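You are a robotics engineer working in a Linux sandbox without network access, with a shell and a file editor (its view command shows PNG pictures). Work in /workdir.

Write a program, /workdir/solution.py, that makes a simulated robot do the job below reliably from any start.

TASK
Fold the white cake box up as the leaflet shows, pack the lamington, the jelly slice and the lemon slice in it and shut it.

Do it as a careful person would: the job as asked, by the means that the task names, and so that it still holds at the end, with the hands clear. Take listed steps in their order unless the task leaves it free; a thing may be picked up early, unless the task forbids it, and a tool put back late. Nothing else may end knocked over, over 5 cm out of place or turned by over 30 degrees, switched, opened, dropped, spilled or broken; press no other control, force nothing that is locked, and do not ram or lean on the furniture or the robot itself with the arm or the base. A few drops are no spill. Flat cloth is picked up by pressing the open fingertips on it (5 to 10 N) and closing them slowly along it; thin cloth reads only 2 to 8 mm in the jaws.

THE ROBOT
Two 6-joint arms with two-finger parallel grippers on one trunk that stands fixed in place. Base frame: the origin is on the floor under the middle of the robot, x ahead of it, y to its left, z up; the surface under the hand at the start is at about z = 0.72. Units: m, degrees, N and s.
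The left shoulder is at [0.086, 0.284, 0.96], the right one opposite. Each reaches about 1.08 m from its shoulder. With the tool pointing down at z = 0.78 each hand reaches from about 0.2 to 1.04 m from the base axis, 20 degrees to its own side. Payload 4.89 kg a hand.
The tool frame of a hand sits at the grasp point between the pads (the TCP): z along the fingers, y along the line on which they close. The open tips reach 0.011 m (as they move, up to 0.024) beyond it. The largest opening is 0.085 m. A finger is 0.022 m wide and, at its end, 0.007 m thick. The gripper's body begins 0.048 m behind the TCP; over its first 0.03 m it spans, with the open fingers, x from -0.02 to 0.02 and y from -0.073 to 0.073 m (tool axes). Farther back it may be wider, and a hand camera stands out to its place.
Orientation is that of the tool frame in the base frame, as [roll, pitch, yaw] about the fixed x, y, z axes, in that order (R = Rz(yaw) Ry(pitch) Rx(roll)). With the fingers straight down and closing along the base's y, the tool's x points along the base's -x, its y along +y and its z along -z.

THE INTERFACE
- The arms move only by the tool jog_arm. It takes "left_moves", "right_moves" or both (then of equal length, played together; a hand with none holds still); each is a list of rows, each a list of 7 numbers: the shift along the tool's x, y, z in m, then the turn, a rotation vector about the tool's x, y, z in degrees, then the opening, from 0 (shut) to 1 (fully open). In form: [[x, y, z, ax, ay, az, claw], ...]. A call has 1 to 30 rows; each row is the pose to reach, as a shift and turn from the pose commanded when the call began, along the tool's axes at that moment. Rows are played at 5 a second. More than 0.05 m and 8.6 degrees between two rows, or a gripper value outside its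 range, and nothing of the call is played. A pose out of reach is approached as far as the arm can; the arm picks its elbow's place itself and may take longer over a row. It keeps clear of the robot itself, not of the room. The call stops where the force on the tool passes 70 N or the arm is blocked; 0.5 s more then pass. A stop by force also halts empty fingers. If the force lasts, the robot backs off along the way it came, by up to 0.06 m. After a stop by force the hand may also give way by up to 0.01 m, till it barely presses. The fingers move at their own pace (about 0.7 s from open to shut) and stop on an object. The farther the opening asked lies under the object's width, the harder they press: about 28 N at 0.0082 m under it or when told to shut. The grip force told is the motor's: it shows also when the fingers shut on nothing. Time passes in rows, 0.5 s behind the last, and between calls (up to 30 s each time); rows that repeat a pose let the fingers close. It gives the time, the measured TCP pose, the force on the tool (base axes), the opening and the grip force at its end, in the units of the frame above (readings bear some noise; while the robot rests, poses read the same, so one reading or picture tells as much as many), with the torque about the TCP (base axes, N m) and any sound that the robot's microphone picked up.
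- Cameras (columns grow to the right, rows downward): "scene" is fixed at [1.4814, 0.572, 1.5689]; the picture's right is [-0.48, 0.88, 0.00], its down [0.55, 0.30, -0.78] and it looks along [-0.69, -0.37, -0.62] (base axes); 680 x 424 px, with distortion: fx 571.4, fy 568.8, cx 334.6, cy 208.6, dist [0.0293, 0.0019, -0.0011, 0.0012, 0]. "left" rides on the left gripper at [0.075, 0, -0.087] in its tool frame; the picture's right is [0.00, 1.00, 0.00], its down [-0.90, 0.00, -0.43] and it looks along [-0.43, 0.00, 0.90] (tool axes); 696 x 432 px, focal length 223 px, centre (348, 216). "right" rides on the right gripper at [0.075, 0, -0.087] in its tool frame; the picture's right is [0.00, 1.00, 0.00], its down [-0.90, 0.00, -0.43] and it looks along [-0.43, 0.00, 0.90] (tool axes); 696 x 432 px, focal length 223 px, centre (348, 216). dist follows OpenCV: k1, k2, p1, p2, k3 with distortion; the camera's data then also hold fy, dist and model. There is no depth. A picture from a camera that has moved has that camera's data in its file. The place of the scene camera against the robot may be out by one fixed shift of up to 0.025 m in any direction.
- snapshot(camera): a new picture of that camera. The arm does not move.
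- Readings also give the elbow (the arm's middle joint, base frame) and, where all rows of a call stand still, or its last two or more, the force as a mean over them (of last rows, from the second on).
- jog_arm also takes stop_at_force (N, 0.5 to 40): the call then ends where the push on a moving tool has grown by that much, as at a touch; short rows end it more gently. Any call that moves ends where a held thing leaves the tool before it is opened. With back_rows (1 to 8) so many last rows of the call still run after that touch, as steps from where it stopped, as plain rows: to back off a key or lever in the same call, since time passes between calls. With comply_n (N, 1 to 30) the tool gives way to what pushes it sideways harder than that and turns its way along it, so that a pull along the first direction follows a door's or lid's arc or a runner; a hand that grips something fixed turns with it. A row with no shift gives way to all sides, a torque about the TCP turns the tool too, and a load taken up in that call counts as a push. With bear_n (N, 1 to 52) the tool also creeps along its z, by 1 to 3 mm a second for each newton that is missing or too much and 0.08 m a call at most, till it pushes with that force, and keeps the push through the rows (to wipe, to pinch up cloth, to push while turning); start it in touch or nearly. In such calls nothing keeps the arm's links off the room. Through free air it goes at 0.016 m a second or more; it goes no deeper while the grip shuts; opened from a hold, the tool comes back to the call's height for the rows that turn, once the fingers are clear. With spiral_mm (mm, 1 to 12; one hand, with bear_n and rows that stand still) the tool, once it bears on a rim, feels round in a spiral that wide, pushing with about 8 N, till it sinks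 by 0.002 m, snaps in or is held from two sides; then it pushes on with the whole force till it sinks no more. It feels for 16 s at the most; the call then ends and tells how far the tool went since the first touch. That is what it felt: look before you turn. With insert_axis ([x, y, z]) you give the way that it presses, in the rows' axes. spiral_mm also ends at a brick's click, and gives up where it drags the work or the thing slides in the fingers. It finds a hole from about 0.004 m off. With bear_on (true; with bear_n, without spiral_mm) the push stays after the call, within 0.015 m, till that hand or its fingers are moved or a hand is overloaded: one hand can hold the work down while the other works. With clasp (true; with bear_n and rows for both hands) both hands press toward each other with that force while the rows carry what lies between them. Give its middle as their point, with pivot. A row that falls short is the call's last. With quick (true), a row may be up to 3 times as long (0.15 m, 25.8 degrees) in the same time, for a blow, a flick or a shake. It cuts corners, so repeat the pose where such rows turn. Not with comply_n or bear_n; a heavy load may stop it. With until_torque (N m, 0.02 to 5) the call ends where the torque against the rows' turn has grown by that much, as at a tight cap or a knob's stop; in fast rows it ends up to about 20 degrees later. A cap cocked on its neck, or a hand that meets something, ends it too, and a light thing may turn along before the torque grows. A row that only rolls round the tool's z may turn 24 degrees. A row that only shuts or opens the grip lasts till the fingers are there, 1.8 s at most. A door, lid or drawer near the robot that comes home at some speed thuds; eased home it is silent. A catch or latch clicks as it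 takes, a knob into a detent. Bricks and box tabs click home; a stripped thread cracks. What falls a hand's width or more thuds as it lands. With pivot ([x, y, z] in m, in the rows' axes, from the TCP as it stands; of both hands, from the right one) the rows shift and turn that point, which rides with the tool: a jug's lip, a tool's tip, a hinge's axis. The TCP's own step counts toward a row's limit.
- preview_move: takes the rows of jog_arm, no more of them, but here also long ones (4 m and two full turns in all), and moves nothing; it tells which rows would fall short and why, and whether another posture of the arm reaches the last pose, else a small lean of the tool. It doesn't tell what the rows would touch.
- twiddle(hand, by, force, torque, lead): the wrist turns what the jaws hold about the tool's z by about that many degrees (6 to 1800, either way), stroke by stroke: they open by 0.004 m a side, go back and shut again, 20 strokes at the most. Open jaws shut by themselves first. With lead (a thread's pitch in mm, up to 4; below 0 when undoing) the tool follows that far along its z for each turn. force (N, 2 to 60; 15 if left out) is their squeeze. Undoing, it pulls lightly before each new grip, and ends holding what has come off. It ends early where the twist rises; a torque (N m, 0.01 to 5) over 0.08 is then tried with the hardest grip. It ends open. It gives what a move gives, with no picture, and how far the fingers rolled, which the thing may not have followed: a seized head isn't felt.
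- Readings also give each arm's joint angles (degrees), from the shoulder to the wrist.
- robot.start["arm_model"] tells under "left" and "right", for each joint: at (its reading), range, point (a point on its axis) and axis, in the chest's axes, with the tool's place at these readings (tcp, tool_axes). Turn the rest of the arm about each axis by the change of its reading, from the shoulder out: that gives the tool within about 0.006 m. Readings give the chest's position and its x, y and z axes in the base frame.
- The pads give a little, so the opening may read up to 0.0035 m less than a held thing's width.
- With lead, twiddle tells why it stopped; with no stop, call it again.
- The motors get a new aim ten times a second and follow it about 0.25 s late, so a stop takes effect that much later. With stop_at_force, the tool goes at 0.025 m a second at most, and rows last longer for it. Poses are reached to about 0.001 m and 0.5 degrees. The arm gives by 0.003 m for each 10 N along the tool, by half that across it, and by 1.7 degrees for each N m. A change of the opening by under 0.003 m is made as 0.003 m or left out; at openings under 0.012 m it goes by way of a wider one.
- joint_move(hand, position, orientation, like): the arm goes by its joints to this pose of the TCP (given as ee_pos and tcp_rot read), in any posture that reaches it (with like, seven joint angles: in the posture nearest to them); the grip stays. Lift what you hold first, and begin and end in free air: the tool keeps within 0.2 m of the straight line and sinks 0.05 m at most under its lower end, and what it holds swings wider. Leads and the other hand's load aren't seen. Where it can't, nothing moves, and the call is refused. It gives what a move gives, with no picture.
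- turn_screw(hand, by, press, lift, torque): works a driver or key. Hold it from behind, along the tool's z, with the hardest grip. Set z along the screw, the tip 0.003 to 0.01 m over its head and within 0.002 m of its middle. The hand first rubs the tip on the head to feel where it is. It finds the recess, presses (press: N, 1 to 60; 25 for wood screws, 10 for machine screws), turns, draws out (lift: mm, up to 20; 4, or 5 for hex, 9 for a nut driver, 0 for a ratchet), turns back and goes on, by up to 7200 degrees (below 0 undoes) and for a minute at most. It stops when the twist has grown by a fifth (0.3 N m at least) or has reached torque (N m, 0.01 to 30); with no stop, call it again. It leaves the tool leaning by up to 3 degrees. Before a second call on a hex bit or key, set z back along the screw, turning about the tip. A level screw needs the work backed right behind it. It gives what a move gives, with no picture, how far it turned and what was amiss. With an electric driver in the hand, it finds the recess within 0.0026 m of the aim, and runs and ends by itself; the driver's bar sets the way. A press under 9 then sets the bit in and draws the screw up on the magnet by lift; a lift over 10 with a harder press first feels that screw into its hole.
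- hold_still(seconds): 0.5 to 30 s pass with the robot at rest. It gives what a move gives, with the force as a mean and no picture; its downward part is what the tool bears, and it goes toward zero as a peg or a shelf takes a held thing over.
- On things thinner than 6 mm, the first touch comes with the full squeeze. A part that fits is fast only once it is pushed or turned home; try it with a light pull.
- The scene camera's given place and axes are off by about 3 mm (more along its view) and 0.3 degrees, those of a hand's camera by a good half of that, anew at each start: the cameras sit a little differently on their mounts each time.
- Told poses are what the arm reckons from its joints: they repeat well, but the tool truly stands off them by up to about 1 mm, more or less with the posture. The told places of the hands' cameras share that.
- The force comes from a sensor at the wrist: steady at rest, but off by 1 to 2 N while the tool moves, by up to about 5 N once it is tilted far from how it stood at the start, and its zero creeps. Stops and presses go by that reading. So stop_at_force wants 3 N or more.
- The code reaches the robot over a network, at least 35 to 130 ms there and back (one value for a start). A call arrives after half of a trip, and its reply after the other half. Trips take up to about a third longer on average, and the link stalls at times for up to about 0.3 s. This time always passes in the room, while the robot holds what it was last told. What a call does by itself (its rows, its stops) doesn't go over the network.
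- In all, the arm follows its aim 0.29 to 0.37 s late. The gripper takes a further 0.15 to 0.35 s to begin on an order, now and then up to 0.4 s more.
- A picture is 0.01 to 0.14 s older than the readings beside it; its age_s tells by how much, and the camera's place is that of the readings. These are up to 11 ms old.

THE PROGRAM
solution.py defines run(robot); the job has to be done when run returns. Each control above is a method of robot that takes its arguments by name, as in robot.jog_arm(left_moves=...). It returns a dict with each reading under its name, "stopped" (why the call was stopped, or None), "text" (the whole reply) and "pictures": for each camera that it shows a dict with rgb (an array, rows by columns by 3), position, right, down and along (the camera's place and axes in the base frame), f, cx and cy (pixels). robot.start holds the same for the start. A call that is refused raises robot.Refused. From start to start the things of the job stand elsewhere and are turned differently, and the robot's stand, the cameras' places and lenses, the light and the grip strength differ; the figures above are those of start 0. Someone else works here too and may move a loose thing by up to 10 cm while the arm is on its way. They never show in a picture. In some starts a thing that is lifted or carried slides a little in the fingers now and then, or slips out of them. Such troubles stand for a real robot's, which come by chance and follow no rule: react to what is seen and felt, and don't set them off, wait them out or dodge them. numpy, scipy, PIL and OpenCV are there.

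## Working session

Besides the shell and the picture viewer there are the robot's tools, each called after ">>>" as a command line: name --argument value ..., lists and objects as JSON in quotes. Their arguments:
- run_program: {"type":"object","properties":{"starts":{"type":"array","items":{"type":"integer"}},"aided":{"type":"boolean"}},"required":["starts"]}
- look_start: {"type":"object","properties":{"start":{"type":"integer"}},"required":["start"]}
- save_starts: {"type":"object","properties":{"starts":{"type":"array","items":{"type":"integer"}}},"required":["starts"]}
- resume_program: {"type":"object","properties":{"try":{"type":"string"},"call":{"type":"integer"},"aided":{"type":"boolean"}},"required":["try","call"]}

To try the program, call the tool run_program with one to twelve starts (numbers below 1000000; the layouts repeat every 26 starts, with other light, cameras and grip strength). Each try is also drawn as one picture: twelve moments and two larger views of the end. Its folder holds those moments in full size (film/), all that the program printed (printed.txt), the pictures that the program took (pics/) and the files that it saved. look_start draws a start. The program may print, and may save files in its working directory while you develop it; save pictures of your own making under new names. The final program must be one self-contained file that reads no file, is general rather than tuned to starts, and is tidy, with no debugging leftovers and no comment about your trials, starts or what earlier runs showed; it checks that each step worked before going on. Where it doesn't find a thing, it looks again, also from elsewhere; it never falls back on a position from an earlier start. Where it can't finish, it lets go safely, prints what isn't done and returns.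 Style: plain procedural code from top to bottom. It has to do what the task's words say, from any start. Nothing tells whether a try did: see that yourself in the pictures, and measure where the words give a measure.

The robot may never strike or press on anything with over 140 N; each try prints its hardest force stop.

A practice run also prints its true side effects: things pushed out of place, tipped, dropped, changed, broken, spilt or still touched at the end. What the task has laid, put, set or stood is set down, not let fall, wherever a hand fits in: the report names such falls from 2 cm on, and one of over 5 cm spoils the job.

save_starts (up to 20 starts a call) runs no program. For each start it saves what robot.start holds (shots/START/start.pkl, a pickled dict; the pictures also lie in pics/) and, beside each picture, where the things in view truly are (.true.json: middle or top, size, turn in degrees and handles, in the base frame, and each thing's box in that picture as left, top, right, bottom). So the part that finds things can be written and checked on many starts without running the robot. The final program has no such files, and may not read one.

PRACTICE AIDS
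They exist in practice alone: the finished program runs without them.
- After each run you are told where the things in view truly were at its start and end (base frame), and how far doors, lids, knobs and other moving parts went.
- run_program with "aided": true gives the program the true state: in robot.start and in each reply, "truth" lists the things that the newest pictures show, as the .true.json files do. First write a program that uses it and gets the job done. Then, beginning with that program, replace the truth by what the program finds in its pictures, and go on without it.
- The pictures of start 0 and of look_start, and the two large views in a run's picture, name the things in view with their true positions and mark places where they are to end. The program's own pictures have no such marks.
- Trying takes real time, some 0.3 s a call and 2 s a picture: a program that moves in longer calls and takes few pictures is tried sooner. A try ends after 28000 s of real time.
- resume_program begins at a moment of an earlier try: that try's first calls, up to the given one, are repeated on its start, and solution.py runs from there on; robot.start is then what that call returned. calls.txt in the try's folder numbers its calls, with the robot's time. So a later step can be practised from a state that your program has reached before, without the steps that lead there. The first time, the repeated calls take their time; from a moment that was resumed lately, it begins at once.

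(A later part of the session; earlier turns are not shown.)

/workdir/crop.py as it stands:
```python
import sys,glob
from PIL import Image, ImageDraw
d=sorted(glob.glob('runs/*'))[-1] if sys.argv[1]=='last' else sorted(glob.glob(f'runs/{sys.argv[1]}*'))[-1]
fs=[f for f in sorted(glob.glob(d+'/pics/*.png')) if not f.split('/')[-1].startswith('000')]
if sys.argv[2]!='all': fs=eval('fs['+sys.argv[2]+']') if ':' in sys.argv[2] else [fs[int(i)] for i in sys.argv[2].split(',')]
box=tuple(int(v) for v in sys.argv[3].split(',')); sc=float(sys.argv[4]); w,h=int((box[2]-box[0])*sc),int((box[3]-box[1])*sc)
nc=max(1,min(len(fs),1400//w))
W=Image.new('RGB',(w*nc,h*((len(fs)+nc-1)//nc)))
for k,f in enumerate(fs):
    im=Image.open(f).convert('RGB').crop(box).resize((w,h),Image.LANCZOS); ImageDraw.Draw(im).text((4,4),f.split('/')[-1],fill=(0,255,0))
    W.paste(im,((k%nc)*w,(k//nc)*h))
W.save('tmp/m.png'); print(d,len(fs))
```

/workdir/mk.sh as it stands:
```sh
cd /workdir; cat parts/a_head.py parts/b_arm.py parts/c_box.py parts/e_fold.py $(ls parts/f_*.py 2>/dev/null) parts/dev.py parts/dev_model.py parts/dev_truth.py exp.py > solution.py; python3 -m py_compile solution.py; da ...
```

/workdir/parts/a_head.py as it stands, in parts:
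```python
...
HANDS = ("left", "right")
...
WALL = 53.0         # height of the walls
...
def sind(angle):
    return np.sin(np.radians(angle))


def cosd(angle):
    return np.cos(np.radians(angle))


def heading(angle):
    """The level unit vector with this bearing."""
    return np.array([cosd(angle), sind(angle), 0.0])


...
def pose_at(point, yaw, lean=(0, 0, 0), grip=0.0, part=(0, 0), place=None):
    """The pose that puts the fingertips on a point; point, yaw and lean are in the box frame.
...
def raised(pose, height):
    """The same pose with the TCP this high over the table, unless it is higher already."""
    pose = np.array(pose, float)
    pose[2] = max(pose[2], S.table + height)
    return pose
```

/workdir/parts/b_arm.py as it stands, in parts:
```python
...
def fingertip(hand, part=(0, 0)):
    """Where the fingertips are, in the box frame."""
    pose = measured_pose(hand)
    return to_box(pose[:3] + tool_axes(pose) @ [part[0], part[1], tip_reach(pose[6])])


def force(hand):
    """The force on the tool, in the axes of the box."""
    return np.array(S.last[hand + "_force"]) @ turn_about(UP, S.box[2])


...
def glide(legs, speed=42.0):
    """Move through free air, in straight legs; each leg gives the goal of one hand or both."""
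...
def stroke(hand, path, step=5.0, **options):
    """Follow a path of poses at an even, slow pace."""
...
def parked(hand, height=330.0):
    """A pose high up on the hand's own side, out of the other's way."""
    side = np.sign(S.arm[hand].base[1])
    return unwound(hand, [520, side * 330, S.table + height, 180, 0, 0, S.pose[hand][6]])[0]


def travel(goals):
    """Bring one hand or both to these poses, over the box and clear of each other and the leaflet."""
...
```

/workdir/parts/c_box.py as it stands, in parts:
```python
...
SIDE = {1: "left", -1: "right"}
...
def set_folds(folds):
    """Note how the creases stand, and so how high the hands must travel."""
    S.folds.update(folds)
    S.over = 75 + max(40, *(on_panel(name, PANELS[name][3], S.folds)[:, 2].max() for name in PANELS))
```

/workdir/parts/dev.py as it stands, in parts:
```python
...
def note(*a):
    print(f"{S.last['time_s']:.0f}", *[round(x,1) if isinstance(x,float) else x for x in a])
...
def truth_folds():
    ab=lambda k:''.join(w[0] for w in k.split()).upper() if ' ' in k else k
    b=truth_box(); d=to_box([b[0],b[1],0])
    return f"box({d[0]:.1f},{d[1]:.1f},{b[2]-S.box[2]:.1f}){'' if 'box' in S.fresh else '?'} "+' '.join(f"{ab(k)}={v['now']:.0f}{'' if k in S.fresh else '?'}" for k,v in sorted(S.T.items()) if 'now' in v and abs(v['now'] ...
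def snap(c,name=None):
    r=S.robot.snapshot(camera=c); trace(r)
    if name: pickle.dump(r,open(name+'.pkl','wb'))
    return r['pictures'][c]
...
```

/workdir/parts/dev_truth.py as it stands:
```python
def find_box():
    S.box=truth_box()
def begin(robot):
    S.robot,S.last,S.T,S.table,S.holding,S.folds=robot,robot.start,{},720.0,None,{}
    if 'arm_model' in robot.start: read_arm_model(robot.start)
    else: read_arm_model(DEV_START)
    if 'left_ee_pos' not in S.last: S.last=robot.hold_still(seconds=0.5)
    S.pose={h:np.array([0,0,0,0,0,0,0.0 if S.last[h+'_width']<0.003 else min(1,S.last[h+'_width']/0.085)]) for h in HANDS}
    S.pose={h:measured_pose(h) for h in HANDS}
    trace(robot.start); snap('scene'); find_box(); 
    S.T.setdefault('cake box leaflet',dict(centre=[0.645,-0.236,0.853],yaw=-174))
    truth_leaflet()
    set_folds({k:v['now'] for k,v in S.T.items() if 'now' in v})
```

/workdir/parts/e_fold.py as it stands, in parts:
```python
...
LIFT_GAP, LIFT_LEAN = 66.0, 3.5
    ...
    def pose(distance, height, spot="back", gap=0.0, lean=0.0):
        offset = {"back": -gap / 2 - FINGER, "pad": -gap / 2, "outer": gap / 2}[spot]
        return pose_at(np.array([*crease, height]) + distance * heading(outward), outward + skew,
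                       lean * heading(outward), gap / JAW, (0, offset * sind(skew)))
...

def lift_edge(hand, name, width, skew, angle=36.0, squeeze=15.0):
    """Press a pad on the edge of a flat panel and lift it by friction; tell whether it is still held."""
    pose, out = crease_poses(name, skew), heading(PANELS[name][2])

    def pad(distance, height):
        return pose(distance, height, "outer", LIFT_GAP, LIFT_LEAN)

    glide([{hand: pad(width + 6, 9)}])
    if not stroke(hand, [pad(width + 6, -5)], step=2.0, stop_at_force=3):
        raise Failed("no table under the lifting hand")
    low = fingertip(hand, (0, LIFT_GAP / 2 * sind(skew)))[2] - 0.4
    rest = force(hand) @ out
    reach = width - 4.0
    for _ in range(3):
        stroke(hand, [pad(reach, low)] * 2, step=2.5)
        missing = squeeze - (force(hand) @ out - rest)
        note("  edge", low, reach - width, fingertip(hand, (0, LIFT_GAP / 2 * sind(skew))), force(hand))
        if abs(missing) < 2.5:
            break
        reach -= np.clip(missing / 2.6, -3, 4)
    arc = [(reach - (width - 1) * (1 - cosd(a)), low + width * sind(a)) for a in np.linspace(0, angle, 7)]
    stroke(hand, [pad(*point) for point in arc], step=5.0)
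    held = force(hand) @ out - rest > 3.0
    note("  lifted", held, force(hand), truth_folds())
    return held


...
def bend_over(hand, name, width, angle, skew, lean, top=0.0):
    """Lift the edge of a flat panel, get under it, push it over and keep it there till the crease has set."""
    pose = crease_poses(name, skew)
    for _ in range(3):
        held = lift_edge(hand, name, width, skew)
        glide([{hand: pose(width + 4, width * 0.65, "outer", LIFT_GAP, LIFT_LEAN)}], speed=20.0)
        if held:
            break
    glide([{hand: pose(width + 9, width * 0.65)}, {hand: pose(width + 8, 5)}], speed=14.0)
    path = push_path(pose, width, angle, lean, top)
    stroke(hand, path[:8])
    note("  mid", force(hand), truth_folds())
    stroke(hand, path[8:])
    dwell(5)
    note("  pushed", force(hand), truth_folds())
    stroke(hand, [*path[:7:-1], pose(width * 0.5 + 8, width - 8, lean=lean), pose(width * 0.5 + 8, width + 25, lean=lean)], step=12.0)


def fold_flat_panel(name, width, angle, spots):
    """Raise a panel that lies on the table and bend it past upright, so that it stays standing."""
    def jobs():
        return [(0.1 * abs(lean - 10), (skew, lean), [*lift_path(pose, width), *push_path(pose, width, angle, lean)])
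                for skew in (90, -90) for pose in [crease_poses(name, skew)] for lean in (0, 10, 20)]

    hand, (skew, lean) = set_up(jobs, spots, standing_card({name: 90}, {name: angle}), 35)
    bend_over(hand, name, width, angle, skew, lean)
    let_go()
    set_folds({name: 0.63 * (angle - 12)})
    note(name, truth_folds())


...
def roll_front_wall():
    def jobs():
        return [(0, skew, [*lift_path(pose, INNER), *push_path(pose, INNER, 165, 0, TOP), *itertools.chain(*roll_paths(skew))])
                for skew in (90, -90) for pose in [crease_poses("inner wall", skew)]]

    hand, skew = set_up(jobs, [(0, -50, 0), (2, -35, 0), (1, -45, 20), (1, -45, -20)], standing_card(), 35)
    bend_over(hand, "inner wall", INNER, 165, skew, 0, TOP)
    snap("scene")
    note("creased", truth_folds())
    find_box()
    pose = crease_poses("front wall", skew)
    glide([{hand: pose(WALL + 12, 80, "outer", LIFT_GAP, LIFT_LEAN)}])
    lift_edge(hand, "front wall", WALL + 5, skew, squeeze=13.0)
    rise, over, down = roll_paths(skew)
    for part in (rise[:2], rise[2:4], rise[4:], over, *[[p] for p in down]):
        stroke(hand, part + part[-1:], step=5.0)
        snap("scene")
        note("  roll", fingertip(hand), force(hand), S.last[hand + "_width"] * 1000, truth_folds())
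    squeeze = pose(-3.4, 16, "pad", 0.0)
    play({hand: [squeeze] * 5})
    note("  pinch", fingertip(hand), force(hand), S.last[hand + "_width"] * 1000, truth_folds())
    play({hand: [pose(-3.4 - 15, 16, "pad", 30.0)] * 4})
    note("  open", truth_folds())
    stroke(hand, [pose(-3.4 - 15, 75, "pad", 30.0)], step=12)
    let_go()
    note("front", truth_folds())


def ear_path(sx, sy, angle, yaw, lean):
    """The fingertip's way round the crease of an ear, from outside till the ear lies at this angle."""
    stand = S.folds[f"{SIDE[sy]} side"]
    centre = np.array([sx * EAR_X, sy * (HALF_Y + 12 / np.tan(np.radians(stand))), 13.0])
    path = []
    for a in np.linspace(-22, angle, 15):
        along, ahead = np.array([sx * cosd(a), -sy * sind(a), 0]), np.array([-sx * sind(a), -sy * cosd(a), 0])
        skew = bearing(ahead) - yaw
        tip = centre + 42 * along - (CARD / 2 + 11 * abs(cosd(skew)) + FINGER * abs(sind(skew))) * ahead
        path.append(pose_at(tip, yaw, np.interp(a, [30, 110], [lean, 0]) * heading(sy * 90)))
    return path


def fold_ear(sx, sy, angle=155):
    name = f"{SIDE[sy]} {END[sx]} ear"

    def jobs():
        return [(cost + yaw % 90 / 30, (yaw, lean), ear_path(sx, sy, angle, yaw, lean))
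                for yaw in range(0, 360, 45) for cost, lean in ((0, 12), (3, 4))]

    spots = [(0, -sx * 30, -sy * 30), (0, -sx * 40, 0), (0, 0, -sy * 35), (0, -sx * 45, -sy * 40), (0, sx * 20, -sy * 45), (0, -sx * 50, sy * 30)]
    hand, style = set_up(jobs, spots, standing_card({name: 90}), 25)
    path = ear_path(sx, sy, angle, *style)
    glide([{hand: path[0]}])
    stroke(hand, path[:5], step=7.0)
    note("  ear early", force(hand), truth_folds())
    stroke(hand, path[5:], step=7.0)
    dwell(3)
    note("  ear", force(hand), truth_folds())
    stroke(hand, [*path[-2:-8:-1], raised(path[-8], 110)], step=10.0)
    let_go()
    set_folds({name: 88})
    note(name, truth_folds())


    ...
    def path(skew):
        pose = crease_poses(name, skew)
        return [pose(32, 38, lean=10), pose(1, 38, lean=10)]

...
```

>>> run_program --starts '[0]' --aided true

```text
start 0: the program ran to its end; ended at 338 s after 147 calls; force stops 0; side effects: none; picture: runs/017_start0/film.png
truly, at the start (base frame, m): white cake box middle [0.63, 0.129, 0.721], turned 111.0 degrees; lamington middle [0.946, 0.124, 0.743], turned 146.0 degrees; white cake box inside top [0.628, 0.129, 0.723], turned 111.0 degrees; jelly slice middle [0.9, 0.065, 0.742], turned 139.0 degrees; lemon slice middle [0.854, 0.006, 0.742], turned 144.0 degrees; cake box leaflet middle [0.645, -0.236, 0.853], turned -174.0 degrees; white cake box right front ear middle [0.697, 0.27, 0.721], turned to -0.0 degrees (shut 90.0, open 0.0); white cake box right side middle [0.592, 0.231, 0.721], turned to -0.0 degrees (shut 90.0, open 0.0); white cake box left back ear middle [0.563, -0.011, 0.721], turned to 0.0 degrees (shut 90.0, open 0.0); white cake box left lid wing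 middle [0.454, -0.041, 0.721], turned to 0.0 degrees (shut 90.0, open 0.0); white cake box right back ear middle [0.487, 0.191, 0.721], turned to 0.0 degrees (shut 90.0, open 0.0); white cake box left side middle [0.668, 0.028, 0.721], turned to -0.0 degrees (shut 90.0, open 0.0); white cake box lid middle [0.423, 0.051, 0.721], turned to 0.0 degrees (shut 90.0, open 0.0); white cake box front wall middle [0.736, 0.169, 0.721], turned to -0.0 degrees (shut 90.0, open 0.0); white cake box back wall middle [0.524, 0.089, 0.721], turned to -0.0 degrees (shut 90.0, open 0.0); white cake box wall top middle [0.764, 0.18, 0.721], turned to -0.0 degrees (shut 90.0, open 0.0)
truly, at the end (base frame, m): white cake box middle [0.647, 0.162, 0.722], turned 96.0 degrees; lamington middle [0.946, 0.124, 0.743], turned 146.0 degrees; white cake box inside top [0.645, 0.162, 0.723], turned 96.0 degrees; jelly slice middle [0.9, 0.065, 0.742], turned 139.0 degrees; lemon slice middle [0.854, 0.006, 0.742], turned 144.0 degrees; cake box leaflet middle [0.645, -0.236, 0.853], turned -174.0 degrees; white cake box right back ear middle [0.523, 0.253, 0.736], turned to -1.5 degrees (shut 90.0, open 0.0); white cake box right side middle [0.635, 0.265, 0.736], turned to 33.8 degrees (shut 90.0, open 0.0); white cake box right front ear middle [0.72, 0.258, 0.761], turned to 89.2 degrees (shut 90.0, open 0.0); white cake box right lid wing middle [0.412, 0.234, 0.722], turned to 0.0 degrees (shut 90.0, open 0.0); white cake box back wall middle [0.534, 0.149, 0.722], turned to 0.0 degrees (shut 90.0, open 0.0); white cake box lid middle [0.427, 0.137, 0.721], turned to -0.0 degrees (shut 90.0, open 0.0); white cake box left back ear middle [0.546, 0.046, 0.735], turned to -0.4 degrees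 (shut 90.0, open 0.0); white cake box front wall middle [0.759, 0.174, 0.722], turned to 0.0 degrees (shut 90.0, open 0.0); white cake box lid flap middle [0.324, 0.126, 0.722], turned to 0.0 degrees (shut 90.0, open 0.0); white cake box left side middle [0.658, 0.058, 0.735], turned to 31.2 degrees (shut 90.0, open 0.0)
truly, parts that move: white cake box right front ear turns from 90 (shut) to 0 (open) degrees: -0 at the start, -0 to 155.1 on the way, 89.2 at the end; white cake box right side turns from 90 (shut) to 0 (open) degrees: -0 at the start, -0 to 130.8 on the way, 33.8 at the end; white cake box left back ear turns from 90 (shut) to 0 (open) degrees: 0 at the start, -1.1 to 0 on the way, -0.4 at the end; white cake box left lid wing turns from 90 (shut) to 0 (open) degrees: 0 at the start, 0 to 0 on the way, 0 at the end; white cake box right back ear turns from 90 (shut) to 0 (open) degrees: 0 at the start, -1.6 to 0 on the way, -1.5 at the end; white cake box left side turns from 90 (shut) to 0 (open) degrees: -0 at the start, -0 to 131.9 on the way, 31.2 at the end; white cake box lid turns from 90 (shut) to 0 (open) degrees: 0 at the start, 0 to 0 on the way, -0 at the end; white cake box front wall turns from 90 (shut) to 0 (open) degrees: -0 at the start, -0 to 0.4 on the way, 0 at the end
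,12.0) LFE=89 LS=34 RFE=88 RS=31
229 choice 25 left 90 hold [ -0. -35.  27.] 225.0 [0. 0.]
247   stood [ 0.   0.  -0.7] box(0.0,0.0,0.0) LFE=89 LS=34 RFE=88 RS=31
251 left side box(0.4,0.4,0.2) LFE=89 LS=34 RFE=88 RS=31
256 box(0.4,0.4,0.2) LFE=89 LS=34 RFE=88? RS=31
MARK
256 choice 20 left 90 hold [-56.  -6.  30.] 225.0 [-14. -17.]
271   edge 0.6 -4.0 [196.4  -0.2   2.2] [10.7 -0.1  0.2]
272   edge 0.6 -5.7 [196.   -0.1   2.5] [13.  -0.8  0.2]
275   lifted True [9.9 1.7 2.8] box(0.0,0.0,0.0) IW=16 LFE=89 LS=34 RFE=88 RS=31 WT=21
284   mid [ 4.4  0.8 10.1] box(0.3,0.6,-0.3) IW=64 LFE=89 LS=34 RFE=88 RS=31 WT=15
293   pushed [ 1.2 -0.4  1.2] box(0.5,0.9,0.0) IW=143 LFE=89 LS=34 RFE=88 RS=31 WT=16
296 creased box(0.9,0.9,-0.0) IW=70 LFE=89 LS=34 RFE=88 RS=31 WT=4
303   edge 5.2 -4.0 [139.7  -0.3   4.3] [-0.6  0.1 -0.4]
305   edge 5.2 -8.0 [135.1  -0.3   4.5] [-0.4 -0.4 -0.2]
306   edge 5.2 -12.0 [131.5  -0.    4.4] [0.  0.1 0. ]
309   lifted False [-0.3 -0.4 -0.3] box(0.4,-0.0,-0.2) IW=28 LFE=89 LS=34 RFE=88 RS=31 WT=4
311   roll [77.8 -0.3 39.1] [-0.6 -0.3 -0.4] 71.9 box(0.4,-0.0,-0.2) IW=28 LFE=89 LS=34 RFE=88 RS=31 WT=4
312   roll [62.3 -0.3 49.8] [-1.  -1.4 -0.4] 71.9 box(0.4,-0.0,-0.2) IW=28 LFE=89 LS=34 RFE=88 RS=31 WT=4
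314   roll [57.6 -0.2 58.6] [-1.  -2.1 -0.9] 71.9 box(0.4,-0.0,-0.2) IW=28 LFE=89 LS=34 RFE=88 RS=31 WT=4
316   roll [68.1 -0.3 51.5] [-1.  -2.  -0.6] 48.0 box(0.4,-0.0,-0.2) IW=28 LFE=89 LS=34 RFE=88 RS=31 WT=4
317   roll [66.2 -0.  45.7] [-0.2 -1.  -0.6] 45.1 box(0.4,-0.0,-0.2) IW=28 LFE=89 LS=34 RFE=88 RS=31 WT=4
319   roll [64.9  0.3 38.6] [-0.5 -0.7 -0.5] 45.1 box(0.4,-0.0,-0.2) IW=28 LFE=89 LS=34 RFE=88 RS=31 WT=4
321   roll [66.3  0.1 30.7] [-0.  -0.2  0.1] 42.0 box(0.4,-0.0,-0.2) IW=28 LFE=89 LS=34 RFE=88 RS=31 WT=4
322   roll [69.6 -0.2 24.9] [-0.4  0.  -0.2] 36.1 box(0.4,-0.0,-0.2) IW=28 LFE=89 LS=34 RFE=88 RS=31 WT=4
323   roll [74.1 -0.1 19.6] [-0.5  0.1  0. ] 26.8 box(0.4,-0.0,-0.2) IW=28 LFE=89 LS=34 RFE=88 RS=31 WT=4
324   roll [78.6  0.4 17.1] [-0.6  0.1  0.3] 18.0 box(0.4,-0.0,-0.2) IW=28 LFE=89 LS=34 RFE=88 RS=31 WT=4
326   roll [80.3  0.1 15.6] [-0.8  0.3 -0.4] 12.8 box(0.4,-0.0,-0.2) IW=28 LFE=89 LS=34 RFE=88 RS=31 WT=4
327   pinch [82.3 -0.1 16. ] [-0.9  0.4 -0.5] 0.0 box(0.4,-0.0,-0.2) IW=28 LFE=89 LS=34 RFE=88 RS=31 WT=4
329   open box(0.4,0.2,-0.4) IW=28 LFE=89 LS=34 RFE=88 RS=31 WT=4
332 front box(0.1,-1.2,-0.4) IW=29 LFE=89 LS=34 RFE=88 RS=31 WT=4
338 box(0.1,-1.2,-0.4) IW=29? LFE=89 LS=34 RFE=88? RS=31 WT=4?
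```

```bash
cd /workdir && head -42 runs/017_start0/printed.txt; python3 crop.py last 0:3 280,120,480,330 2.3
```

```text
0 choice 24 left (90, 20) hold [  0. -45.  27.] 270.0 [0. 0.]
16   edge 0.3 -4.0 [  0.6 132.9   0.3] [ 0.5 10.1  0.7]
17   edge 0.3 -5.9 [  0.5 132.2   0.2] [ 2.7 15.  -0.3]
20   lifted True [-1.1 10.5  2.1] box(0.9,-0.4,0.0) LS=37
28   mid [ 1.1  3.3 -2.1] box(1.6,-0.8,-0.1) LS=75
37   pushed [0.1 2.6 1.7] box(1.9,-0.7,0.0) LS=131
41 left side box(1.1,-0.6,-0.1) LS=76
41 choice 22 right (-90, 0) hold [-0. 50. 29.] 90.0 [-4. 11.]
58   edge 1.0 -4.0 [  -0.3 -134.2    1. ] [-0.3 -7.   0.4]
59   edge 1.0 -6.9 [  -0.2 -133.6    0.8] [ -0.9 -12.9   0. ]
62   lifted True [ 0.8 -9.7  1.5] box(0.4,0.0,0.0) LS=76 RS=38
71   mid [ 0.3 -4.   0.3] box(0.8,0.4,0.2) LS=76 RS=79
80   pushed [ 0.5 -3.1  1.1] box(1.5,0.1,0.1) LS=76 RS=132
84 right side box(1.5,-0.1,0.0) LS=76 RS=76
84 choice 23 right (90, 12) hold [-34.  34.  29.] 135.0 [-11.   5.]
100   ear early [-0.3 -1.9  2.8] box(0.2,-0.1,0.1) LS=76 RFE=26 RS=81
108   ear [0.7 0.6 0.5] box(0.2,-0.1,0.1) LS=76 RFE=155 RS=74
114 right front ear box(0.2,-0.1,0.1) LS=76 RFE=88 RS=67
114 choice 22 right (90, 4) hold [45. 40. 27.] 45.0 [0. 0.]
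136   ear early [ -5.8 -10.5   4.2] box(7.6,25.8,-17.1) LS=75 RFE=88 RS=16
144   ear [-0.3  0.   0.8] box(28.2,44.1,-26.0) LS=75 RFE=88 RS=11
149 right back ear box(24.4,43.1,-26.1) LS=75 RFE=88 RS=31
149 choice 25 right -90 hold [ 0. 35. 27.] 45.0 [0. 0.]
167   stood [ -0.1 -11.8   0.4] box(0.4,0.4,0.1) LS=75 RFE=88 RS=31
171 right side box(0.2,0.0,-0.1) LS=75 RFE=88 RS=31
171 choice 23 left (90, 12) hold [ -0. -40.  29.] 270.0 [ -1. -12.]
186   ear early [-1.1  1.9  1.5] box(0.2,0.2,0.2) LFE=26 LS=81 RFE=88 RS=31
195   ear [ 0.4 -0.6 -0.1] box(0.4,0.2,0.2) LFE=155 LS=74 RFE=88 RS=31
200 left front ear box(0.4,0.2,0.2) LFE=90 LS=66 RFE=88 RS=31
200 choice 23 left (90, 12) hold [ 35. -30.  29.] 0.0 [12. -1.]
215   ear early [0.2 1.3 0.2] box(8.2,-19.3,11.8) LFE=89 LS=11 RFE=88 RS=31
224   ear [-0.7 -0.9 -0.1] box(8.2,-19.3,11.8) LBE=-2 LFE=89 LS=34 RFE=88 RS=31
229 left back ear box(5.2,-17.6,12.0) LFE=89 LS=34 RFE=88 RS=31
229 choice 25 left 90 hold [ -0. -35.  27.] 225.0 [0. 0.]
247   stood [ 0.   0.  -0.7] box(0.0,0.0,0.0) LFE=89 LS=34 RFE=88 RS=31
251 left side box(0.4,0.4,0.2) LFE=89 LS=34 RFE=88 RS=31
256 box(0.4,0.4,0.2) LFE=89 LS=34 RFE=88? RS=31
MARK
256 choice 20 left 90 hold [-56.  -6.  30.] 225.0 [-14. -17.]
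271   edge 0.6 -4.0 [196.4  -0.2   2.2] [10.7 -0.1  0.2]
272   edge 0.6 -5.7 [196.   -0.1   2.5] [13.  -0.8  0.2]
275   lifted True [9.9 1.7 2.8] box(0.0,0.0,0.0) IW=16 LFE=89 LS=34 RFE=88 RS=31 WT=21
runs/017_start0 3
```

View /workdir/runs/017_start0/film.png

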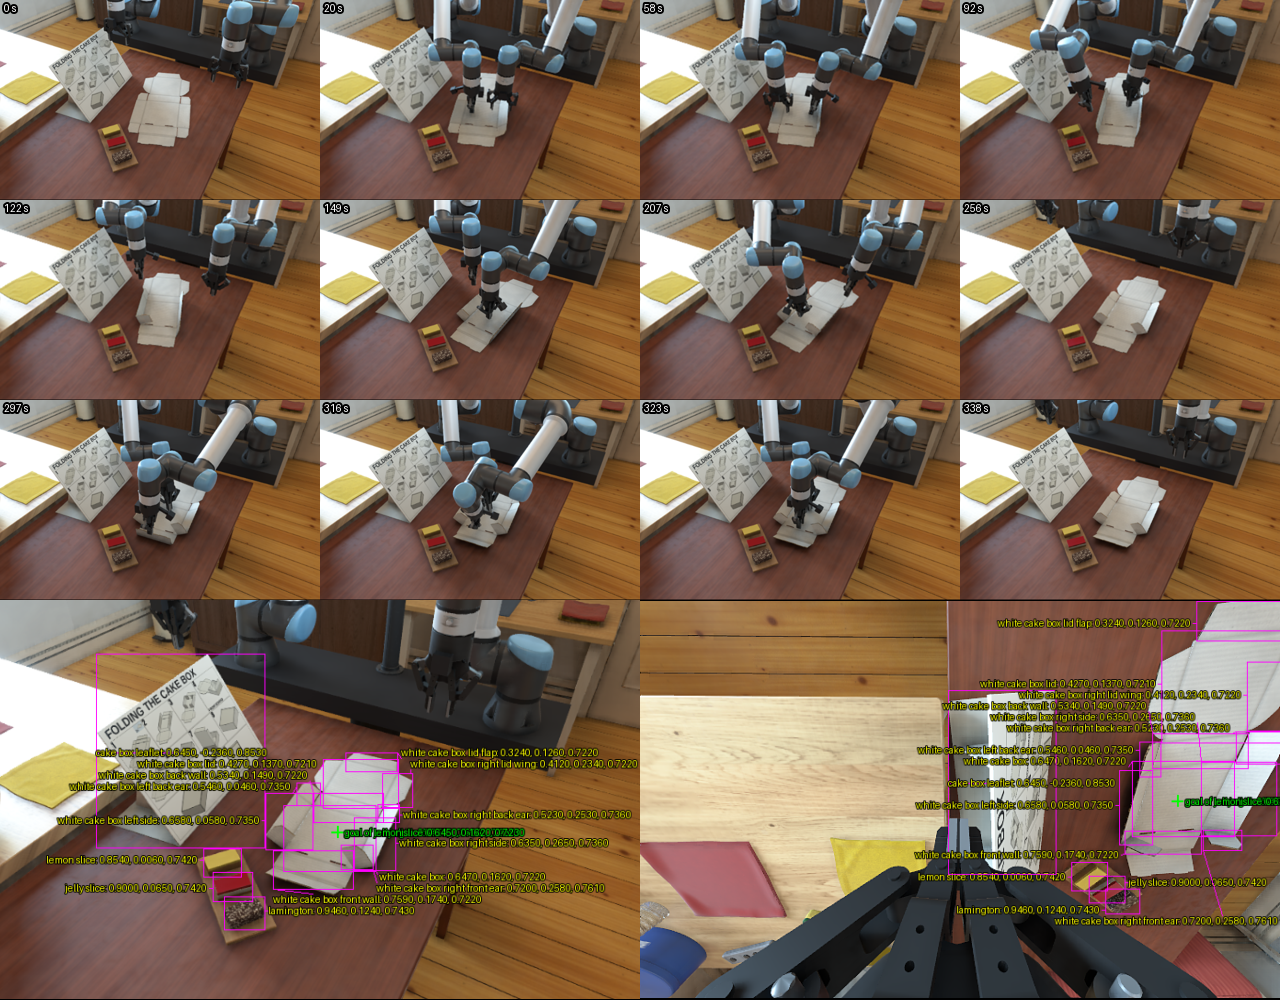

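```bash
cd /workdir
python3 - <<'E'
s=open('/workdir/parts/e_fold.py').read()
s=s.replace('''    for a in np.linspace(-22, angle, 15):
''','''    for a in np.linspace(-10, angle, 13):
''').replace('''        path.append(pose_at(tip, yaw, np.interp(a, [30, 110], [lean, 0]) * heading(sy * 90)))
    return path
''','''        if not path:
            path.append(pose_at(tip + 24 * heading(sy * 90), yaw, -lean * ahead))
        path.append(pose_at(tip, yaw, -lean * ahead))
    return path
''').replace('def fold_ear(sx, sy, angle=155)','def fold_ear(sx, sy, angle=130)').replace('((0, 12), (3, 4))]','((0, 12), (4, 4))]')
s=s.replace("[*path[-2:-8:-1], raised(path[-8], 110)]","[*path[-2:-9:-1], raised(path[-8], 110)]").replace("set_folds({name: 88})","set_folds({name: 75})")
s=s.replace('''def lift_edge(hand, name, width, skew, angle=36.0, squeeze=15.0):''','''def lift_edge(hand, name, width, skew, angle=36.0, squeeze=15.0, gap=6.0):''')
s=s.replace('''    glide([{hand: pad(width + 6, 9)}])
    if not stroke(hand, [pad(width + 6, -5)]''','''    glide([{hand: pad(width + gap, 9)}])
    if not stroke(hand, [pad(width + gap, -5)]''')
s=s.replace('''    arc = [(reach - (width - 1) * (1 - cosd(a)), low + width * sind(a)) for a in np.linspace(0, angle, 7)]''',
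'''    arc = [(reach * cosd(a), low + (width + reach) / 2 * sind(a)) for a in np.linspace(0, angle, 7)]''')
s=s.replace('''    glide([{hand: pose(WALL + 12, 80, "outer", LIFT_GAP, LIFT_LEAN)}])
    lift_edge(hand, "front wall", WALL + 5, skew, squeeze=13.0)''','''    glide([{hand: pose(WALL + 45, 80, "outer", LIFT_GAP, LIFT_LEAN)}, {hand: pose(WALL + 45, 12, "outer", LIFT_GAP, LIFT_LEAN)}])
    lift_edge(hand, "front wall", WALL + 7, skew, squeeze=13.0, gap=10.0)''')
s=s.replace("set_folds({name: 0.63 * (angle - 12)})","set_folds({name: 82})")
s=s.replace('''    note("  mid", force(hand), truth_folds())
''','''    note("  mid", fingertip(hand), force(hand), truth_folds())
''')
open('/workdir/parts/e_fold.py','w').write(s)
E
cat > exp.py <<'E'
def run(robot):
    begin(robot)
    for sy in (1,-1):
        fold_flat_panel(f"{SIDE[sy]} side", WALL, 152, [(0,0,-sy*45),(2,0,-sy*30)])
    for sy in (-1,1):
        for sx in (1,-1):
            fold_ear(sx,sy)
    travel({h:parked(h) for h in HANDS}); snap('scene'); note(truth_folds())
    print("MARK")
    roll_front_wall()
    travel({h:parked(h) for h in HANDS}); snap('scene'); note(truth_folds())
E
sh mk.sh && python3 fake.py 0 2>&1| grep -i 'choice\|start\|Err\|Fail'
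```

```text
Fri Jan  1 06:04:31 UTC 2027
0 choice 24 left (90, 20) hold [  0. -45.  27.] 270.0 [0. 0.]
60 choice 21 right (-90, 0) hold [-0. 50. 29.] 90.0 [-4. 11.]
121 choice 23 left (0, 12) hold [-55. -30.  29.] 180.0 [-11.  -4.]
152 choice 14 right (180, 4) hold [45. 40. 27.] 90.0 [0. 0.]
178 choice 23 left (0, 12) hold [-45. -40.  27.] 225.0 [0. 0.]
204 choice 22 left (0, 12) hold [ 30. -39.  30.] 270.0 [  8. -21.]
235 choice 23 left 90 hold [-54.  -4.  29.] 225.0 [ -5. -11.]
start 0 calls 150 sim 329.40000000000003 cpu 7.0266406536102295
```

>>> run_program --starts '[0]' --aided true

```text
start 0: the program ran to its end; ended at 296 s after 125 calls; force stops 0; side effects: none; picture: runs/018_start0/film.png
truly, at the start (base frame, m): white cake box middle [0.63, 0.129, 0.721], turned 111.0 degrees; lamington middle [0.946, 0.124, 0.743], turned 146.0 degrees; white cake box inside top [0.628, 0.129, 0.723], turned 111.0 degrees; jelly slice middle [0.9, 0.065, 0.742], turned 139.0 degrees; lemon slice middle [0.854, 0.006, 0.742], turned 144.0 degrees; cake box leaflet middle [0.645, -0.236, 0.853], turned -174.0 degrees; white cake box right front ear middle [0.697, 0.27, 0.721], turned to -0.0 degrees (shut 90.0, open 0.0); white cake box right side middle [0.592, 0.231, 0.721], turned to -0.0 degrees (shut 90.0, open 0.0); white cake box left back ear middle [0.563, -0.011, 0.721], turned to 0.0 degrees (shut 90.0, open 0.0); white cake box left lid wing middle [0.454, -0.041, 0.721], turned to 0.0 degrees (shut 90.0, open 0.0); white cake box right back ear middle [0.487, 0.191, 0.721], turned to 0.0 degrees (shut 90.0, open 0.0); white cake box left side middle [0.668, 0.028, 0.721], turned to -0.0 degrees (shut 90.0, open 0.0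); white cake box lid middle [0.423, 0.051, 0.721], turned to 0.0 degrees (shut 90.0, open 0.0); white cake box front wall middle [0.736, 0.169, 0.721], turned to -0.0 degrees (shut 90.0, open 0.0); white cake box back wall middle [0.524, 0.089, 0.721], turned to -0.0 degrees (shut 90.0, open 0.0); white cake box wall top middle [0.764, 0.18, 0.721], turned to -0.0 degrees (shut 90.0, open 0.0)
truly, at the end (base frame, m): white cake box middle [0.636, 0.132, 0.722], turned 111.0 degrees; lamington middle [0.946, 0.124, 0.743], turned 146.0 degrees; white cake box inside top [0.634, 0.132, 0.723], turned 111.0 degrees; jelly slice middle [0.9, 0.065, 0.742], turned 139.0 degrees; lemon slice middle [0.854, 0.006, 0.742], turned 144.0 degrees; cake box leaflet middle [0.645, -0.236, 0.853], turned -174.0 degrees; white cake box right side middle [0.606, 0.211, 0.748], turned to 83.9 degrees (shut 90.0, open 0.0); white cake box right back ear middle [0.529, 0.153, 0.751], turned to 71.3 degrees (shut 90.0, open 0.0); white cake box right front ear middle [0.698, 0.215, 0.751], turned to 82.2 degrees (shut 90.0, open 0.0); white cake box inner wall middle [0.726, 0.166, 0.776], turned to 86.0 degrees (shut 90.0, open 0.0); white cake box wall top middle [0.749, 0.175, 0.766], turned to 27.2 degrees (shut 90.0, open 0.0); white cake box right lid wing middle [0.391, 0.144, 0.722], turned to 0.0 degrees (shut 90.0, open 0.0); white cake box back wall middle [0.53, 0.092, 0.722], turned to 0.0 degrees (shut 90.0, open 0.0); white cake box front wall middle [0.733, 0.169, 0.742], turned to 50.2 degrees (shut 90.0, open 0.0); white cake box left back ear middle [0.57, 0.047, 0.751], turned to 73.0 degrees (shut 90.0, open 0.0); white cake box left front ear middle [0.737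, 0.111, 0.751], turned to 81.8 degrees (shut 90.0, open 0.0)
truly, parts that move: white cake box right front ear turns from 90 (shut) to 0 (open) degrees: -0 at the start, -22.1 to 130.4 on the way, 82.2 at the end; white cake box right side turns from 90 (shut) to 0 (open) degrees: -0 at the start, -0 to 144.2 on the way, 83.9 at the end; white cake box left back ear turns from 90 (shut) to 0 (open) degrees: 0 at the start, -18.8 to 129.5 on the way, 73 at the end; white cake box left lid wing turns from 90 (shut) to 0 (open) degrees: 0 at the start, 0 to 0 on the way, 0 at the end; white cake box right back ear turns from 90 (shut) to 0 (open) degrees: 0 at the start, -22.1 to 126.5 on the way, 71.3 at the end; white cake box left side turns from 90 (shut) to 0 (open) degrees: -0 at the start, -0 to 143 on the way, 83.3 at the end; white cake box lid turns from 90 (shut) to 0 (open) degrees: 0 at the start, 0 to 0 on the way, -0 at the end; white cake box front wall turns from 90 (shut) to 0 (open) degrees: -0 at the start, -0 to 91.2 on the way, 50.2 at the end

MARK
217 choice 23 left 90 hold [-54.  -4.  29.] 225.0 [ -5. -11.]
231   edge 0.6 -4.0 [196.5   0.2   2.5] [11.1 -2.5 -0.1]
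232   edge 0.6 -5.4 [196.4   0.3   3.2] [13.4 -0.   0.1]
234   lifted True [10.8 -0.6  2.5] box(0.3,0.3,0.2) IW=18 LBE=71 LFE=74 LS=82 RBE=73 RFE=74 RS=82 WT=17
243   mid [168.1   0.3  46.6] [4.7 1.9 9. ] box(0.4,0.5,0.3) IW=67 LBE=71 LFE=74 LS=82 RBE=73 RFE=74 RS=82 WT=11
252   pushed [1.4 0.5 1.7] box(0.7,0.8,0.0) IW=146 LBE=71 LFE=79 LS=82 RBE=73 RFE=79 RS=82 WT=12
256 creased box(1.3,0.6,0.0) IW=71 LBE=71 LFE=74 LS=82 RBE=73 RFE=74 RS=82 WT=2
263   edge 0.4 -4.0 [146.3  -0.1   2.3] [10.1 -1.6  0.4]
266   lifted True [5.8 1.  1.1] box(0.3,0.1,0.1) FW=36 IW=87 LBE=71 LFE=74 LS=81 RBE=73 RFE=74 RS=81 WT=5
269   roll [87.  -0.2 48.3] [15.2  2.  14.5] 76.8 box(0.2,-0.1,0.1) FW=48 IW=87 LBE=71 LFE=77 LS=79 RBE=73 RFE=77 RS=78 WT=6
271   roll [64.4  0.2 50.6] [ 1.3 -0.4 -0.5] 73.3 box(0.2,-0.1,0.1) FW=74 IW=86 LBE=71 LFE=85 LS=76 RBE=73 RFE=85 RS=76 WT=4
273   roll [59.5 -0.2 58.2] [ 2.1 -1.4 -0.4] 73.3 box(0.3,0.1,0.1) FW=85 IW=83 LBE=71 LFE=88 LS=76 RBE=73 RFE=89 RS=76 WT=4
274   roll [69.3 -0.3 51.9] [ 1.5 -1.8  0.6] 46.9 box(0.3,0.1,0.1) FW=88 IW=87 LBE=71 LFE=89 LS=78 RBE=73 RFE=89 RS=78 WT=4
275   roll [67.3 -0.1 50.5] [ 0.  -0.2  7.6] 47.3 box(0.3,0.1,0.1) FW=91 IW=90 LBE=71 LFE=94 LS=78 RBE=73 RFE=94 RS=78 WT=4
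277   roll [65.6 -0.1 46.5] [-3.9  1.1 16.5] 47.5 box(0.3,0.1,0.1) FW=91 IW=102 LBE=71 LFE=92 LS=80 RBE=73 RFE=92 RS=81 WT=4
279   roll [66.9 -0.2 37.7] [-1.3  2.2 13.4] 45.5 box(0.3,0.1,0.1) FW=90 IW=109 LBE=71 LFE=90 LS=82 RBE=73 RFE=90 RS=82 WT=14
281   roll [70.  -0.1 34.5] [-4.2  2.8 19. ] 38.1 box(0.3,0.1,0.1) FW=90 IW=112 LBE=71 LFE=90 LS=83 RBE=73 RFE=90 RS=83 WT=19
282   roll [73.6 -0.1 29.7] [-7.9  3.  21.8] 30.8 box(0.3,0.1,0.1) FW=89 IW=113 LBE=71 LFE=90 LS=84 RBE=73 RFE=90 RS=84 WT=28
283   roll [76.3 -0.2 23.9] [-10.8   1.5  17.3] 25.3 box(0.3,0.1,0.1) FW=90 IW=116 LBE=71 LFE=90 LS=86 RBE=73 RFE=90 RS=86 WT=37
285   roll [81.7 -0.2 18.6] [-1.5  0.2  5.8] 14.1 box(0.4,0.0,0.0) FW=90 IW=122 LBE=71 LFE=90 LS=87 RBE=73 RFE=90 RS=87 WT=50
287   pinch [84.1 -0.1 17. ] [ 1.7 -0.6  1.9] 9.2 box(0.4,0.0,0.0) FW=90 IW=122 LBE=71 LFE=90 LS=88 RBE=73 RFE=90 RS=88 WT=58
288   open box(0.4,0.0,0.0) FW=90 IW=119 LBE=71 LFE=90 LS=88 RBE=73 RFE=90 RS=88 WT=43
292 front box(-0.1,-0.2,0.1) FW=50 IW=86 LBE=71 LFE=82 LS=84 RBE=73 RFE=82 RS=83 WT=27
296 box(0.1,-0.2,0.2) FW=50 IW=86 LBE=71 LFE=82 LS=84 RBE=73 RFE=82 RS=83? WT=27
```

```bash
cd /workdir && head -34 runs/018_start0/printed.txt; grep -n "" runs/018_start0/calls.txt | sed -n '70,125p' | cut -d: -f2 | tr '\n' ';'
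```

```text
0 choice 24 left (90, 20) hold [  0. -45.  27.] 270.0 [0. 0.]
16   edge 0.3 -4.0 [ -0.3 133.1   0.4] [0.  8.  1.5]
17   edge 0.3 -6.6 [ -0.5 132.3   0.1] [ 0.1 14.4 -0.2]
20   lifted True [-1.7 10.9  1.4] box(0.9,-0.4,0.0) LS=35
28   mid [  0.2 103.8  38.1] [-0.3  4.7  2.3] box(1.6,-0.8,-0.1) LS=75
38   pushed [-0.6  5.4  8.1] box(1.9,-0.7,0.0) LBE=-22 LFE=-22 LS=144
42 left side box(1.1,-0.4,-0.1) LBE=-8 LFE=-8 LS=84
42 choice 21 right (-90, 0) hold [-0. 50. 29.] 90.0 [-4. 11.]
60   edge 0.9 -4.0 [   0.5 -134.3    1. ] [-0.1 -8.1  2. ]
61   edge 0.9 -6.6 [   0.4 -133.4    0.7] [  0.5 -13.4   0.1]
64   lifted True [ -0.4 -10.    1.6] box(0.6,-0.0,0.0) LBE=-8 LFE=-8 LS=84 RS=35
73   mid [   0.4 -104.4   40.3] [ 0.1 -3.8  2.6] box(1.0,0.3,0.3) LBE=-8 LFE=-8 LS=84 RS=80
82   pushed [-1.3 -5.6  7.9] box(1.8,0.2,0.1) LBE=-8 LFE=-8 LS=84 RBE=-19 RFE=-19 RS=143
87 right side box(1.3,0.1,0.3) LBE=-8 LFE=-8 LS=84 RBE=-6 RFE=-6 RS=83
87 choice 23 left (0, 12) hold [-55. -30.  29.] 180.0 [-11.  -4.]
108   ear early [ 0.3 -1.4 -0.5] box(0.4,0.5,-0.1) LBE=-8 LFE=-8? LS=84 RBE=-6 RFE=24 RS=90
116   ear [ 0.2 -0.2 -0.4] box(0.5,0.9,0.1) LBE=-8 LFE=-8 LS=84 RBE=-6 RFE=129 RS=82
122 right front ear box(0.5,0.7,-0.0) LBE=-8 LFE=-8? LS=84 RBE=-6 RFE=74 RS=81
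122 choice 15 right (180, 4) hold [45. 40. 27.] 90.0 [0. 0.]
141   ear early [-0.6 -1.1  0.1] box(-0.1,-0.2,-0.1) LBE=-8? LFE=-8 LS=84 RBE=26 RFE=74 RS=92
148   ear [-0.7  0.6  1. ] box(0.1,-0.3,-0.2) LBE=-8 LFE=-8 LS=84 RBE=129 RFE=74 RS=84
154 right back ear box(0.2,-0.1,-0.1) LBE=-8? LFE=-8 LS=84 RBE=73 RFE=74 RS=82
154 choice 23 left (0, 12) hold [-45. -40.  27.] 225.0 [0. 0.]
169   ear early [-0.2  1.2  0.4] box(0.8,-0.1,0.3) LBE=-8 LFE=25 LS=90 RBE=73 RFE=74 RS=82
177   ear [-0.2 -0.6 -0.2] box(1.0,0.3,0.1) LBE=-8 LFE=130 LS=84 RBE=73 RFE=74 RS=82
182 left front ear box(1.0,0.3,0.1) LBE=-8 LFE=74 LS=82 RBE=73 RFE=74 RS=82
182 choice 22 left (0, 12) hold [ 30. -39.  30.] 270.0 [  8. -21.]
197   ear early [0.3 1.5 0.3] box(0.2,-0.1,-0.1) LBE=25 LFE=74 LS=86 RBE=73 RFE=74 RS=82
205   ear [-0.6 -0.2  0.2] box(0.7,-0.3,-0.1) LBE=126 LFE=74 LS=84 RBE=73 RFE=74 RS=82
210 left back ear box(0.7,-0.3,-0.1) LBE=71 LFE=74 LS=82 RBE=73 RFE=74 RS=82
217 box(0.7,-0.3,-0.1) LBE=71 LFE=74 LS=82 RBE=73 RFE=74 RS=82
MARK
217 choice 23 left 90 hold [-54.  -4.  29.] 225.0 [ -5. -11.]
231   edge 0.6 -4.0 [196.5   0.2   2.5] [11.1 -2.5 -0.1]
70 197.2 s jog_arm;71 201.4 s jog_arm;72 205.0 s hold_still;73 208.8 s jog_arm;74 210.4 s jog_arm;75 216.8 s jog_arm;76 216.9 s snapshot;77 221.7 s jog_arm;78 223.0 s jog_arm;79 224.6 s jog_arm;80 226.1 s jog_arm;81 227.9 s jog_arm;82 229.6 s jog_arm;83 231.2 s jog_arm;84 232.2 s jog_arm;85 234.2 s jog_arm;86 235.7 s jog_arm;87 238.7 s jog_arm;88 242.6 s jog_arm;89 246.6 s jog_arm;90 252.1 s hold_still;91 255.6 s jog_arm;92 255.6 s snapshot;93 257.9 s jog_arm;94 259.1 s jog_arm;95 260.9 s jog_arm;96 263.0 s jog_arm;97 266.2 s jog_arm;98 268.6 s jog_arm;99 268.7 s snapshot;100 270.9 s jog_arm;101 270.9 s snapshot;102 272.6 s jog_arm;103 272.6 s snapshot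;104 274.1 s jog_arm;105 274.1 s snapshot;106 275.4 s jog_arm;107 275.4 s snapshot;108 277.3 s jog_arm;109 277.4 s snapshot;110 279.2 s jog_arm;111 279.3 s snapshot;112 280.6 s jog_arm;113 280.7 s snapshot;114 281.9 s jog_arm;115 282.0 s snapshot;116 283.2 s jog_arm;117 283.3 s snapshot;118 285.3 s jog_arm;119 285.4 s snapshot;120 287.0 s jog_arm;121 288.4 s jog_arm;122 290.1 s jog_arm;123 291.7 s jog_arm;124 296.3 s jog_arm;125 296.4 s snapshot;
```

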